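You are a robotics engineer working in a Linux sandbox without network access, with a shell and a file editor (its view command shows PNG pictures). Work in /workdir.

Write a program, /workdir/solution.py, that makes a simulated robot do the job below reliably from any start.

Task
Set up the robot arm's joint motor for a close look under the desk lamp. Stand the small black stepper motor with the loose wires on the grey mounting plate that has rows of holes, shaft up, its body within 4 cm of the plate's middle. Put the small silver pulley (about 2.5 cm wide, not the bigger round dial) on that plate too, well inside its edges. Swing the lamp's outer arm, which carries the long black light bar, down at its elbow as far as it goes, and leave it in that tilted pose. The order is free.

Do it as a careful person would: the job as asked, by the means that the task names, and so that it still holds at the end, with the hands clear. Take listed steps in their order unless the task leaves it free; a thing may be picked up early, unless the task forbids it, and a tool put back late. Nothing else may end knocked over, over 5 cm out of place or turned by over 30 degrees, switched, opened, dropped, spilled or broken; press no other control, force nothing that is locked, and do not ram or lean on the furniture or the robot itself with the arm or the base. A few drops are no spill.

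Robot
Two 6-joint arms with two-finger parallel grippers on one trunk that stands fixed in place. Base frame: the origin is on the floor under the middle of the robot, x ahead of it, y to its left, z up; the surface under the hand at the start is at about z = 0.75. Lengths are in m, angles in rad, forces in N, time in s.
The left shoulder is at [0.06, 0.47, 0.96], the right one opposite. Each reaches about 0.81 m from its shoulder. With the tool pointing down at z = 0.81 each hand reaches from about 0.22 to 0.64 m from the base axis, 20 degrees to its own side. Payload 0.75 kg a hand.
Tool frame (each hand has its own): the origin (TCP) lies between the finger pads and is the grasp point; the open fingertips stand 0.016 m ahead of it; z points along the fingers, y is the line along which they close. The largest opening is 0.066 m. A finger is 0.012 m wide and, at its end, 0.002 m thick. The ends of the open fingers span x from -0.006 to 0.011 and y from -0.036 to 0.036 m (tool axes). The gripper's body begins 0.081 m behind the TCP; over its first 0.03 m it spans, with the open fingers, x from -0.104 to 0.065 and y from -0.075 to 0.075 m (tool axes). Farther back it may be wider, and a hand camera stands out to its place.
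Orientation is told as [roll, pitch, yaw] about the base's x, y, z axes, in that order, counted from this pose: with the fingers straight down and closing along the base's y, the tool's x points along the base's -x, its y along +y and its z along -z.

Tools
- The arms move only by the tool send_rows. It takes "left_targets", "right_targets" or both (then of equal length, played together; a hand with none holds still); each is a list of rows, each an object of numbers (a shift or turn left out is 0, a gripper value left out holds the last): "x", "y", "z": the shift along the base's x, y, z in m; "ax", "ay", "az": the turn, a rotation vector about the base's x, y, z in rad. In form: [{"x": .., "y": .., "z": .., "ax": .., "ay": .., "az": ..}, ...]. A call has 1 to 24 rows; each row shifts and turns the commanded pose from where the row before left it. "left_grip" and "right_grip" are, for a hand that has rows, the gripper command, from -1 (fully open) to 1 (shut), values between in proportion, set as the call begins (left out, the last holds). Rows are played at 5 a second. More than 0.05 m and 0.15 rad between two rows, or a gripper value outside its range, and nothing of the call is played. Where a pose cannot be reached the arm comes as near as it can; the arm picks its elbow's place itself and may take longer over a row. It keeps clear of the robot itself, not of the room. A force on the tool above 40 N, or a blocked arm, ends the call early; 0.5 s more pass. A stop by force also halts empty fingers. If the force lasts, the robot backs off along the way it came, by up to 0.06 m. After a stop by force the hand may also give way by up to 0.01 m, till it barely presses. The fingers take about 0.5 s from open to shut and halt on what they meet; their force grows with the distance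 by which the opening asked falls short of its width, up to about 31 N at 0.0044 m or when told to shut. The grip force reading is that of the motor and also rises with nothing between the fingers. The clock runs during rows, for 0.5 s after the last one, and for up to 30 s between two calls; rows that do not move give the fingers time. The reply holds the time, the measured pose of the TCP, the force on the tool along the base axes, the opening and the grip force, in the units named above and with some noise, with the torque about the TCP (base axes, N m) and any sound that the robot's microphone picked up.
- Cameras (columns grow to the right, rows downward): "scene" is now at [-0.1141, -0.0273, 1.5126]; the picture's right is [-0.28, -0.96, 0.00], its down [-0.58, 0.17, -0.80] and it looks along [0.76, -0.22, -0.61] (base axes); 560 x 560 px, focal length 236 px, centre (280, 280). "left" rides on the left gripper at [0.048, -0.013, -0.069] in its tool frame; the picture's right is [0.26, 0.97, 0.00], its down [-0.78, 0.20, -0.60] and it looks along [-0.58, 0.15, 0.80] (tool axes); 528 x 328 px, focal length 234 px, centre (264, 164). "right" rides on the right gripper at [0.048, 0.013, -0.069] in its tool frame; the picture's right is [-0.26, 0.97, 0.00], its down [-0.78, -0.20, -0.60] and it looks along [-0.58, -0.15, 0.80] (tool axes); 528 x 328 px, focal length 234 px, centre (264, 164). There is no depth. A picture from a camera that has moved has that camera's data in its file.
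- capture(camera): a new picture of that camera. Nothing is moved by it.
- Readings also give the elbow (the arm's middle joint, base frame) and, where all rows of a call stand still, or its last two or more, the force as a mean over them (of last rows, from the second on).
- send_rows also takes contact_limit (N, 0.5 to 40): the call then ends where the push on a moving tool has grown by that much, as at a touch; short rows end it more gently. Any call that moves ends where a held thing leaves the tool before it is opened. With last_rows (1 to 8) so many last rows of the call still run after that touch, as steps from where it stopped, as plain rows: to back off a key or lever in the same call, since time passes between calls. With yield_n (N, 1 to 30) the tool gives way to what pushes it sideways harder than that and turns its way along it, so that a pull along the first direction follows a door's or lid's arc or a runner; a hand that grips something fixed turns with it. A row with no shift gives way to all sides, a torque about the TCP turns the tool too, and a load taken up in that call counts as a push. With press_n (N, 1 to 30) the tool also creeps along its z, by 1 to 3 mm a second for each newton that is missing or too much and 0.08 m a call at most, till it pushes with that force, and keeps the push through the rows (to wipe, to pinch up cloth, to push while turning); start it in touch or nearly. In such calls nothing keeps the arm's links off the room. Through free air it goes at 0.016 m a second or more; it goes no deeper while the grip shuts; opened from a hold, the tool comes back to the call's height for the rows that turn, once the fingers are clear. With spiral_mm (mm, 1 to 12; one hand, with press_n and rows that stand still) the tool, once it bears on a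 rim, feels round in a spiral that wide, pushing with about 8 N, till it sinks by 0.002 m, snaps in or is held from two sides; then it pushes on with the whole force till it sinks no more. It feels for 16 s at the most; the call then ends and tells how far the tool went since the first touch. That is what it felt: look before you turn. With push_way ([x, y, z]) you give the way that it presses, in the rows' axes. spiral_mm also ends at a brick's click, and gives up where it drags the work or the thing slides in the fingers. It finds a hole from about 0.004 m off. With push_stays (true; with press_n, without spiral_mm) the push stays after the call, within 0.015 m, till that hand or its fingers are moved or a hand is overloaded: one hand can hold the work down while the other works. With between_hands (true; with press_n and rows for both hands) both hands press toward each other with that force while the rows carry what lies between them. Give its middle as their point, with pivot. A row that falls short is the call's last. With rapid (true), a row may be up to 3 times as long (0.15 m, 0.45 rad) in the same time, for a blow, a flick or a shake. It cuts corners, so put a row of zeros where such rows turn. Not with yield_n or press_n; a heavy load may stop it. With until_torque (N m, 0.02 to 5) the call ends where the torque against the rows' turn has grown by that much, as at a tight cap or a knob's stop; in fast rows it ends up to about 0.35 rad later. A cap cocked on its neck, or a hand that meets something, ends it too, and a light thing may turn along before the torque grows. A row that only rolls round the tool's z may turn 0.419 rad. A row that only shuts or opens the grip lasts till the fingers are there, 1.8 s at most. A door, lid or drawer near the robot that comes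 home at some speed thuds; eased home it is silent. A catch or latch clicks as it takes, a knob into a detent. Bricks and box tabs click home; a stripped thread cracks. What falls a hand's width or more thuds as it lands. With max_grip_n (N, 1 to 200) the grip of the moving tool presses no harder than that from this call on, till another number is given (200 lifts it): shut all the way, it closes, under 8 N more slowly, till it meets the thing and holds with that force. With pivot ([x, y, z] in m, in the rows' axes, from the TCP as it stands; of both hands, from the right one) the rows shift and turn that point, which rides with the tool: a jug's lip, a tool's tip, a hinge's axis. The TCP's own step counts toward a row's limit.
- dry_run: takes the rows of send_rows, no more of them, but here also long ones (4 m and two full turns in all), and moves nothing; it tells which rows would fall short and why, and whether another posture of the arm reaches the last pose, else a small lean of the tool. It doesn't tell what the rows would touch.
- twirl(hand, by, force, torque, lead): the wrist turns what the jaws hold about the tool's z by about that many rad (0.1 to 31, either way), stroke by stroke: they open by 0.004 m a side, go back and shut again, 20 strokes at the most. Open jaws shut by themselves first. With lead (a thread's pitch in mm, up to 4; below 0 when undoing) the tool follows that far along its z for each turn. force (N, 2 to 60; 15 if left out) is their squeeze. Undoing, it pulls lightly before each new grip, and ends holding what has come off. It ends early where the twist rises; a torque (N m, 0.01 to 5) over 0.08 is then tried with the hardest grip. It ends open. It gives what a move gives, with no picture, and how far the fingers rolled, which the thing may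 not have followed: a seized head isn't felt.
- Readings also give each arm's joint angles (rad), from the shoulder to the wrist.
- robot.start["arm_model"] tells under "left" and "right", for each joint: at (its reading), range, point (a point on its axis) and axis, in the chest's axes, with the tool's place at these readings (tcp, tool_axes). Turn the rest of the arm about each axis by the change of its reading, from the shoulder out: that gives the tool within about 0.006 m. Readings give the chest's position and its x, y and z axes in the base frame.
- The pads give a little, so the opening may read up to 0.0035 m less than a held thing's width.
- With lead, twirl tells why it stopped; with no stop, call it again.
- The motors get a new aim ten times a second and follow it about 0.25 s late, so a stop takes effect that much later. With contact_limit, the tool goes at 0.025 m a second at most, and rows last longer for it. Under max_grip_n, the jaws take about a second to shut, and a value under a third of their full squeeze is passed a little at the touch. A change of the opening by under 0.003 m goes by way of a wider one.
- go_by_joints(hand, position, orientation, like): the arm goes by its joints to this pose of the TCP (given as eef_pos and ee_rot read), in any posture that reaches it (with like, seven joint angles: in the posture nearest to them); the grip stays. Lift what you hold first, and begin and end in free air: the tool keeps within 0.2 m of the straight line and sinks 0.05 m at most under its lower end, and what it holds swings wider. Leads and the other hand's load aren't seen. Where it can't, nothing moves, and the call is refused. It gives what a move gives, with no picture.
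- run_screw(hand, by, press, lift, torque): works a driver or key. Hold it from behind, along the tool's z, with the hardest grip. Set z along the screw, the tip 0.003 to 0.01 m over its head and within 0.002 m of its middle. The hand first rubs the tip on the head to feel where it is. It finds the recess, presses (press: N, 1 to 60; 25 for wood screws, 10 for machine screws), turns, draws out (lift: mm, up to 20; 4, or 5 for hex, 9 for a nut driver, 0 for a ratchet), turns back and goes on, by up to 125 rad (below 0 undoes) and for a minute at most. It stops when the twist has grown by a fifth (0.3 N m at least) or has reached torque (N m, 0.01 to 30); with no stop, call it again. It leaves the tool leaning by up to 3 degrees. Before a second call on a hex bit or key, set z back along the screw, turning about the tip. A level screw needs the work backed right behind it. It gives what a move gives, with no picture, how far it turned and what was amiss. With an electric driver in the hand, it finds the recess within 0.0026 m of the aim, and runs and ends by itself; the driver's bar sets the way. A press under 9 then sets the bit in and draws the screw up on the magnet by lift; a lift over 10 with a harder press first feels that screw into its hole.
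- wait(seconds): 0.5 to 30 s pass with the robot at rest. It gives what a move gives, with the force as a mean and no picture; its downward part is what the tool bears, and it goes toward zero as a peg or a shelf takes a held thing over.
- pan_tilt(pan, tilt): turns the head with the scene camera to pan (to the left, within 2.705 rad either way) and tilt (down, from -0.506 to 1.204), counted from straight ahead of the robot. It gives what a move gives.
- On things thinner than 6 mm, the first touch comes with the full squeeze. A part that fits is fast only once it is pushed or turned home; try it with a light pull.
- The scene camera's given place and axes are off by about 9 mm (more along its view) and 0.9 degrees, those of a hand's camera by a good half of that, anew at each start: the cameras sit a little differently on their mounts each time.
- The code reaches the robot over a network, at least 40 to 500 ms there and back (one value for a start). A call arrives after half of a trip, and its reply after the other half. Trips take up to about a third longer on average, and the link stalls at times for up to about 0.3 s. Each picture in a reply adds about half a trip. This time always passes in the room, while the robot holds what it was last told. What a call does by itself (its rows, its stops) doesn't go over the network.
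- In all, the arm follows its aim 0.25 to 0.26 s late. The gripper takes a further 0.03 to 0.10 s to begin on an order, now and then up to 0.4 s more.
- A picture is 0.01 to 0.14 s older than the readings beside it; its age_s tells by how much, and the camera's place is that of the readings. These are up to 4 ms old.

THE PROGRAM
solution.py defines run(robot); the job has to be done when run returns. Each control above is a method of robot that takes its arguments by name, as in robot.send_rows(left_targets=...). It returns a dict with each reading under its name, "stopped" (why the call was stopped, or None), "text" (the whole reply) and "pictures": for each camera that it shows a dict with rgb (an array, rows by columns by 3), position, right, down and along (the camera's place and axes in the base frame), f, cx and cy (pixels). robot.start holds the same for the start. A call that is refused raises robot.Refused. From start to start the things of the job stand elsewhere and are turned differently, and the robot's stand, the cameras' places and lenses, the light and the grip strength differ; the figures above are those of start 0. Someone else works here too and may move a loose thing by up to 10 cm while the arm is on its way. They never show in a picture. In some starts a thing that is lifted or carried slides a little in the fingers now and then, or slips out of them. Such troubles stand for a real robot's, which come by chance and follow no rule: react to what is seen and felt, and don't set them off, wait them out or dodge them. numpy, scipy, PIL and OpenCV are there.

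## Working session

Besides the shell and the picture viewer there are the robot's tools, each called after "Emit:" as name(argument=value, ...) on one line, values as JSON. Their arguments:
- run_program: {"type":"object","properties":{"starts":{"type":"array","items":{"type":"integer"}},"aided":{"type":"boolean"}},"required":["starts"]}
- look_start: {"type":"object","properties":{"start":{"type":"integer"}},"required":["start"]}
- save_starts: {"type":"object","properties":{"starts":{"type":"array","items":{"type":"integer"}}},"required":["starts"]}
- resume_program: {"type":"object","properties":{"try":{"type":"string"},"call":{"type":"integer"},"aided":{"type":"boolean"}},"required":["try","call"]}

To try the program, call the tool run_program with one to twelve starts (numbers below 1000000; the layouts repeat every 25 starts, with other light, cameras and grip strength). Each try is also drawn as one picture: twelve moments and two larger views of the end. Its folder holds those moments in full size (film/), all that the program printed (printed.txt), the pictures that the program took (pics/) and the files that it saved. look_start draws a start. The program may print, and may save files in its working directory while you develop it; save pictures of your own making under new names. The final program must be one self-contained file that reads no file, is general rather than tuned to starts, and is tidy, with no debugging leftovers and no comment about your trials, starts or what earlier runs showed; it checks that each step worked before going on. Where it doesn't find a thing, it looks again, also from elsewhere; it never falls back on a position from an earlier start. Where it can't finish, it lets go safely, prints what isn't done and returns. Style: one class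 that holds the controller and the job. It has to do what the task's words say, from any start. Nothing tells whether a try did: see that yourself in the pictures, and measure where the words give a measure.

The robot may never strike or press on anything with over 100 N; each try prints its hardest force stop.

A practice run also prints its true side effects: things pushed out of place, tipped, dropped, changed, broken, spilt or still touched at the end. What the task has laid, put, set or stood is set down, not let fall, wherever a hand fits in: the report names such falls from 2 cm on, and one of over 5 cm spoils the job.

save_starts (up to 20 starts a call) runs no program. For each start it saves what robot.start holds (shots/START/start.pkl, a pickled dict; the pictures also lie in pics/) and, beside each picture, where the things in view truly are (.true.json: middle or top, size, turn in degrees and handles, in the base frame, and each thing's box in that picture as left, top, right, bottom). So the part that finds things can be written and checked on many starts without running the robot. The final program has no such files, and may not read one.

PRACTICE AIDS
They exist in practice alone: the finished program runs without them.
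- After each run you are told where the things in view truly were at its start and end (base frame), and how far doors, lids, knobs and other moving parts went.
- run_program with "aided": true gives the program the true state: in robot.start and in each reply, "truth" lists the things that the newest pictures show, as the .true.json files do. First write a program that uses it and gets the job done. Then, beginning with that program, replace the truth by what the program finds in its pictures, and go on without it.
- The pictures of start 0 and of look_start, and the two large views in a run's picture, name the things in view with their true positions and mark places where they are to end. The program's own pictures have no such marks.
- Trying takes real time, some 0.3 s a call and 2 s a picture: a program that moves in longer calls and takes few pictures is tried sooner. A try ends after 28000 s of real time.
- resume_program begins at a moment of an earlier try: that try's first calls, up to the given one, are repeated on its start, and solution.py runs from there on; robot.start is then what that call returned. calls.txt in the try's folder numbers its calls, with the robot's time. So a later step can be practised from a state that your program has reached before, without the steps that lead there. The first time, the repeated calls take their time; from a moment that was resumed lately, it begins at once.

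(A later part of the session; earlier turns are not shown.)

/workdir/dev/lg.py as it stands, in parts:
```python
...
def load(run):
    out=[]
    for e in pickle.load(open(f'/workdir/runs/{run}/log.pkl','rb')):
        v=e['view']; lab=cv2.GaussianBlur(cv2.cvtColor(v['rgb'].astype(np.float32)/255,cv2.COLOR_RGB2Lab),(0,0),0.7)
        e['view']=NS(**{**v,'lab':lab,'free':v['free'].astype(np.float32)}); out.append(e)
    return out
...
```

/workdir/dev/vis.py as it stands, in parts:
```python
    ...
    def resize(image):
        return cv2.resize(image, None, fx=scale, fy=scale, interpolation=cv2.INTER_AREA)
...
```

View /workdir/runs/031_start409/film.png

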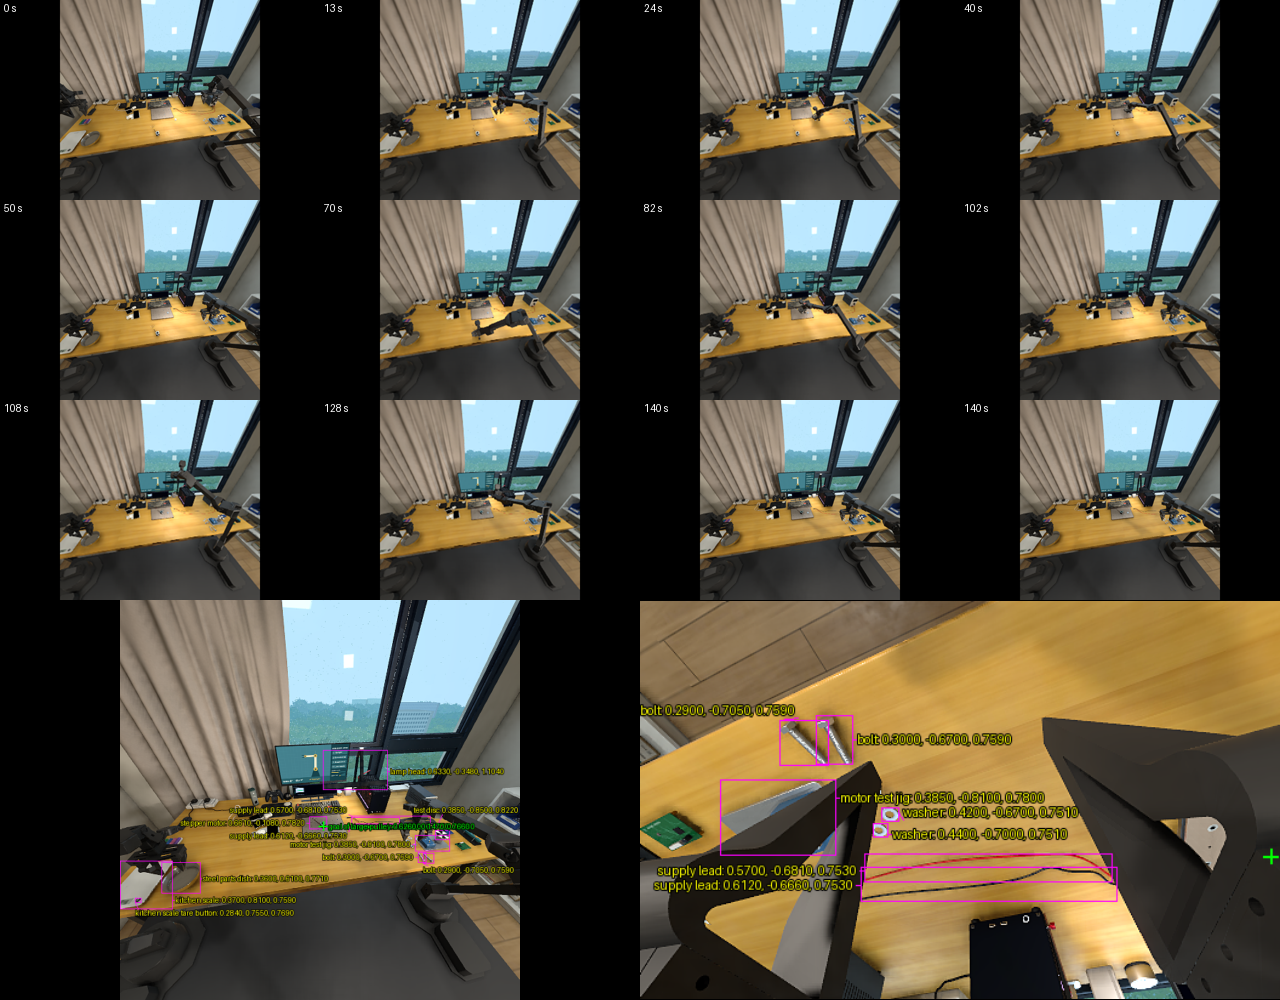

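```bash
cd /workdir && python - <<'E'
import glob,cv2,json,numpy as np
ims=[]
for d in sorted(glob.glob('/workdir/runs/031_start*')):
    f=sorted(glob.glob(d+'/pics/*scene.png'))[-1]
    c=json.load(open(f[:-4]+'.json'))
    A=np.array([c['right'],c['down'],c['along']]); l=A@(np.array([.61,-.12,.77])-c['position'])
    u,v=(c['f']*l[:2]/l[2]+[c['cx'],c['cy']]).astype(int)
    im=cv2.resize(cv2.imread(f)[v-32:v+32,u-50:u+50],None,fx=4,fy=4,interpolation=cv2.INTER_CUBIC)
    cv2.putText(im,d[-3:],(5,20),0,0.6,(0,255,0),2); ims.append(im)
cv2.imwrite('/workdir/v/c.png',np.vstack([np.hstack(ims[i:i+3]) for i in range(0,12,3)]))
def tiles(s,names):
    out=[]
    for n in names:
        im=cv2.resize(cv2.imread(f'/workdir/runs/031_start{s}/pics/{n}.png'),(352,219)); cv2.putText(im,f'{s} {n}',(5,18),0,0.55,(0,255,0),2); out.append(im)
    return out
T=tiles(403,['055_left','060_left','063_left','067_left'])+tiles(406,['158_right','163_right','167_right','171_right'])+tiles(405,['063_right','066_right','068_right','085_right'])+tiles(405,['090_left','104_right','109_right','114_right'])
cv2.imwrite('/workdir/v/d.png',np.vstack([np.hstack(T[i:i+4]) for i in range(0,len(T),4)]))
E
```

```text
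(no output)
```

View /workdir/v/c.png

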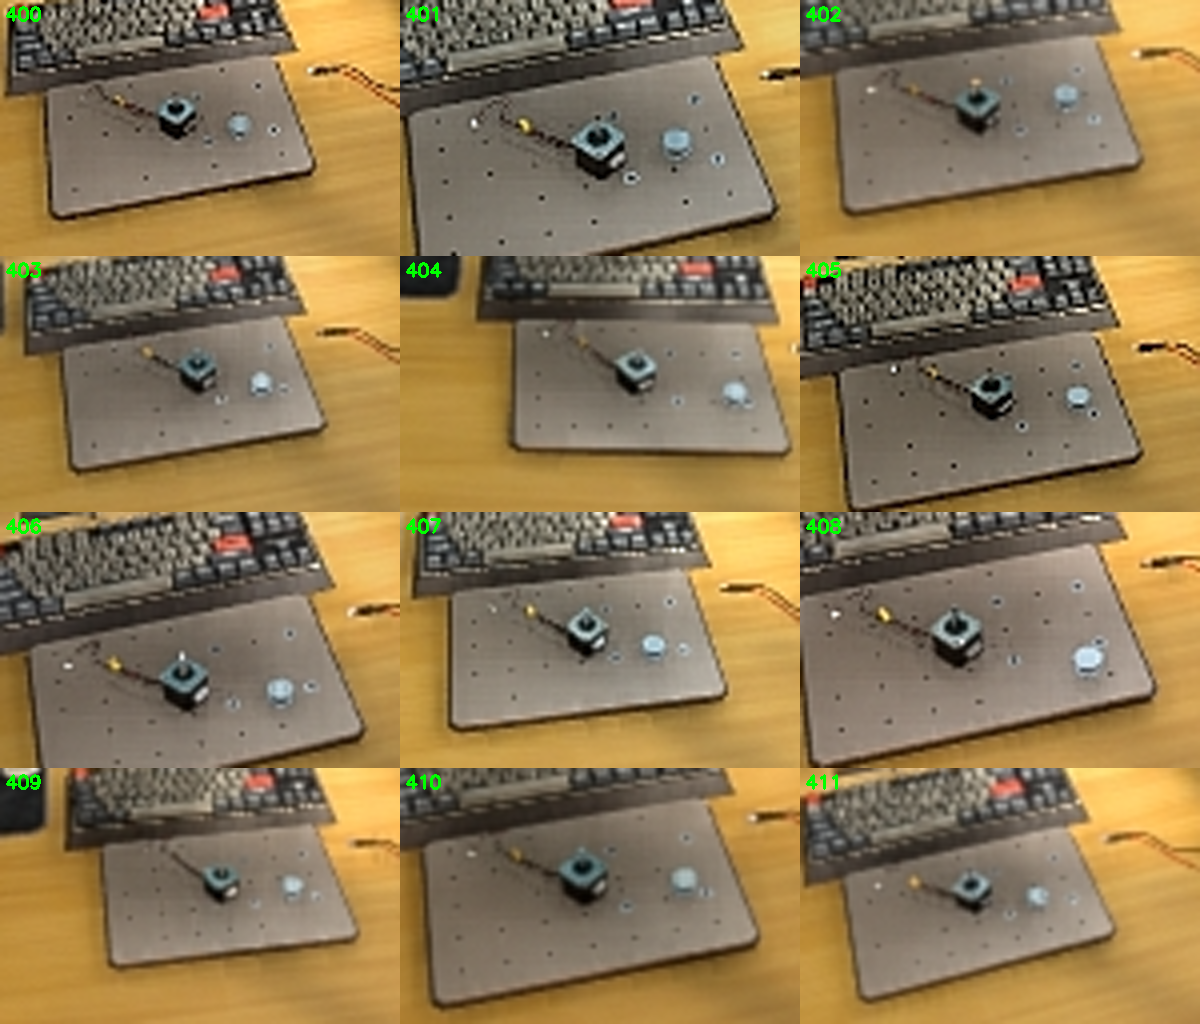

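View /workdir/v/b.png

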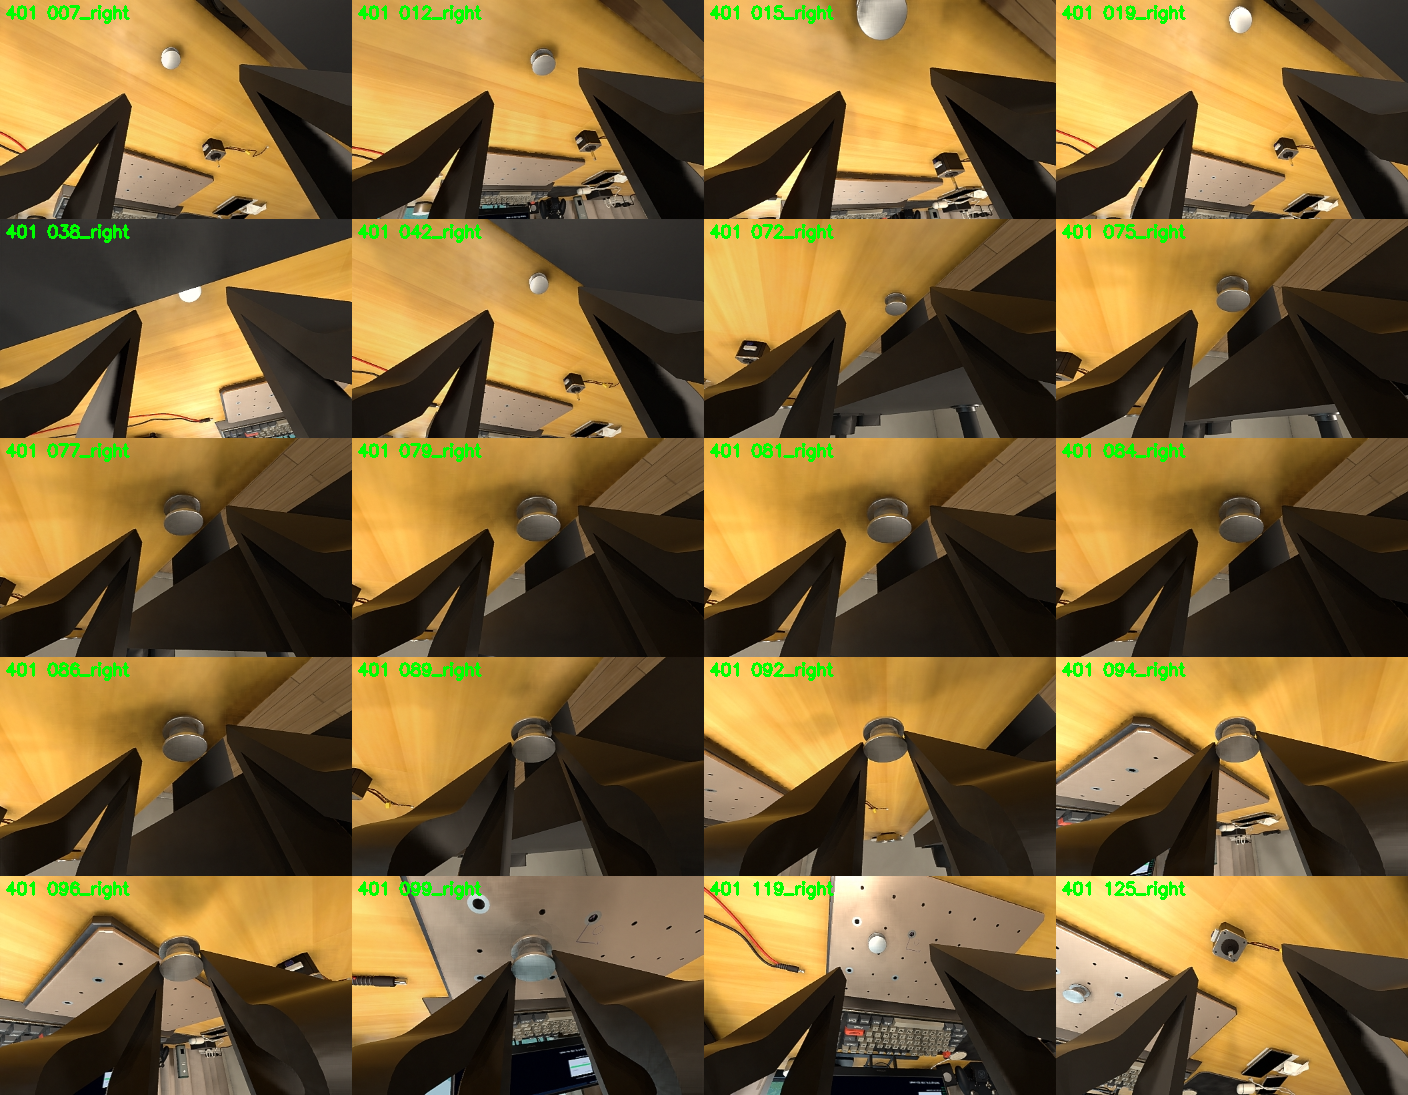

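View /workdir/v/d.png

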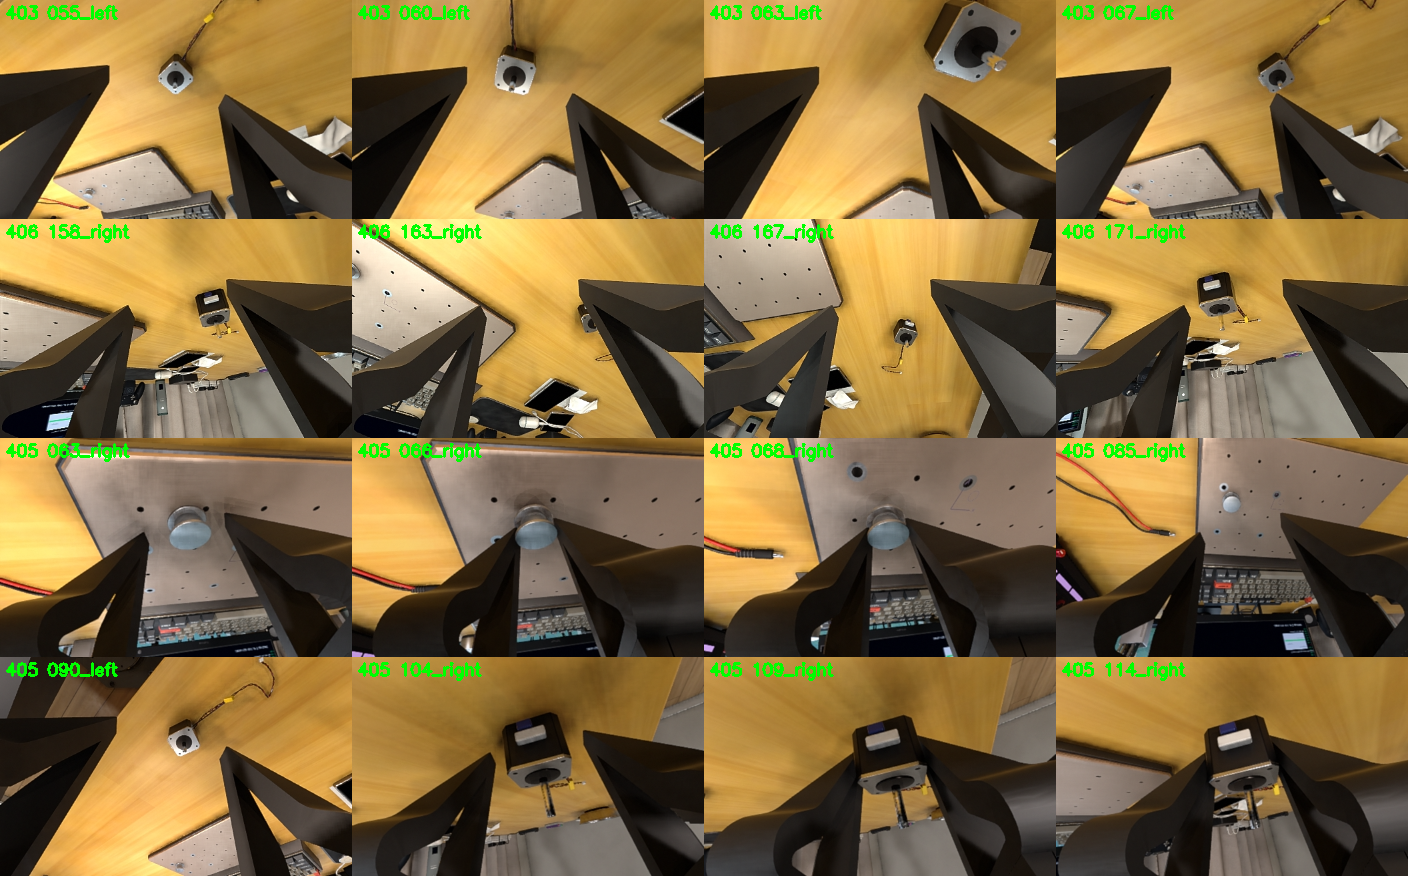

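```bash
cd /workdir && python - <<'E'
import cv2,json,numpy as np
def tiles(s,names):
    out=[]
    for n in names:
        p=f'/workdir/runs/031_start{s}/pics/{n}'
        im=cv2.resize(cv2.imread(p+'.png'),(352,219)); cv2.putText(im,f'{s} {n}',(5,18),0,0.55,(0,255,0),2); out.append(im)
        print(s,n,np.round(json.load(open(p+'.json'))['position'],3))
    return out
T=tiles(405,['021_right','025_right','027_right','030_right','046_right','054_right','056_right','058_right'])+tiles(406,['136_left','152_left','158_right','167_right'])
cv2.imwrite('/workdir/v/d.png',np.vstack([np.hstack(T[i:i+4]) for i in range(0,len(T),4)]))
E
sed -n 26,56p runs/031_start405/calls.txt; sed -n 30,46p runs/031_start401/calls.txt; grep -il "stop" runs/03[01]_start*/calls.txt; ls runs/031_start401/film
```

```text
405 021_right [ 0.288 -0.213  0.824]
405 025_right [ 0.286 -0.214  0.859]
405 027_right [ 0.38  -0.208  0.859]
405 030_right [ 0.502 -0.202  0.858]
405 046_right [ 0.488 -0.214  0.991]
405 054_right [ 0.46  -0.224  0.905]
405 056_right [ 0.478 -0.201  0.867]
405 058_right [ 0.49  -0.201  0.855]
406 136_left [ 0.375 -0.012  0.876]
406 152_left [0.332 0.091 0.971]
406 158_right [ 0.306 -0.077  0.866]
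406 167_right [ 0.386 -0.065  1.   ]
26 29.8 s send_rows
27 30.8 s send_rows
28 31.8 s send_rows
29 32.8 s send_rows
30 33.8 s send_rows
31 34.8 s send_rows
32 35.8 s send_rows
33 36.8 s send_rows
34 37.5 s send_rows
35 39.0 s send_rows
36 40.8 s send_rows
37 40.9 s dry_run
38 42.1 s send_rows
39 42.2 s capture
40 45.8 s send_rows
41 45.9 s capture
42 46.3 s dry_run
43 47.5 s send_rows
44 51.0 s send_rows
45 51.1 s capture
46 52.8 s send_rows
47 52.9 s capture
48 54.2 s send_rows
49 54.3 s capture
50 55.4 s send_rows
51 55.5 s capture
52 56.6 s send_rows
53 56.7 s capture
54 58.4 s send_rows
55 59.4 s send_rows
56 59.5 s capture
30 23.9 s dry_run
31 25.1 s send_rows
32 27.2 s send_rows
33 27.4 s capture
34 29.3 s send_rows
35 29.5 s dry_run
36 31.6 s send_rows
37 31.8 s capture
38 32.5 s dry_run
39 32.6 s dry_run
40 32.9 s dry_run
41 33.1 s dry_run
42 33.3 s dry_run
43 33.5 s dry_run
44 33.7 s dry_run
45 34.0 s dry_run
46 34.2 s dry_run
00_0s.png
01_12s.png
02_27s.png
03_45s.png
04_66s.png
05_82s.png
06_96s.png
07_117s.png
08_142s.png
09_163s.png
10_192s.png
11_192s.png
```

View /workdir/v/d.png

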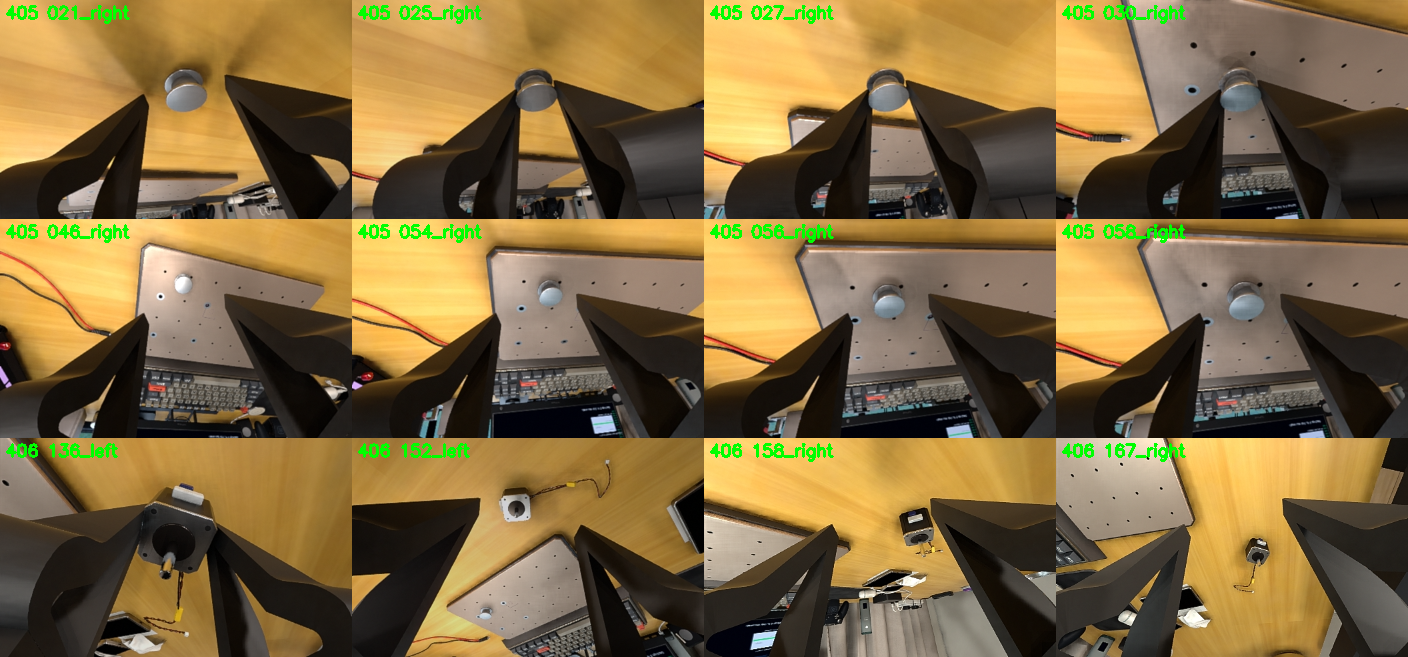

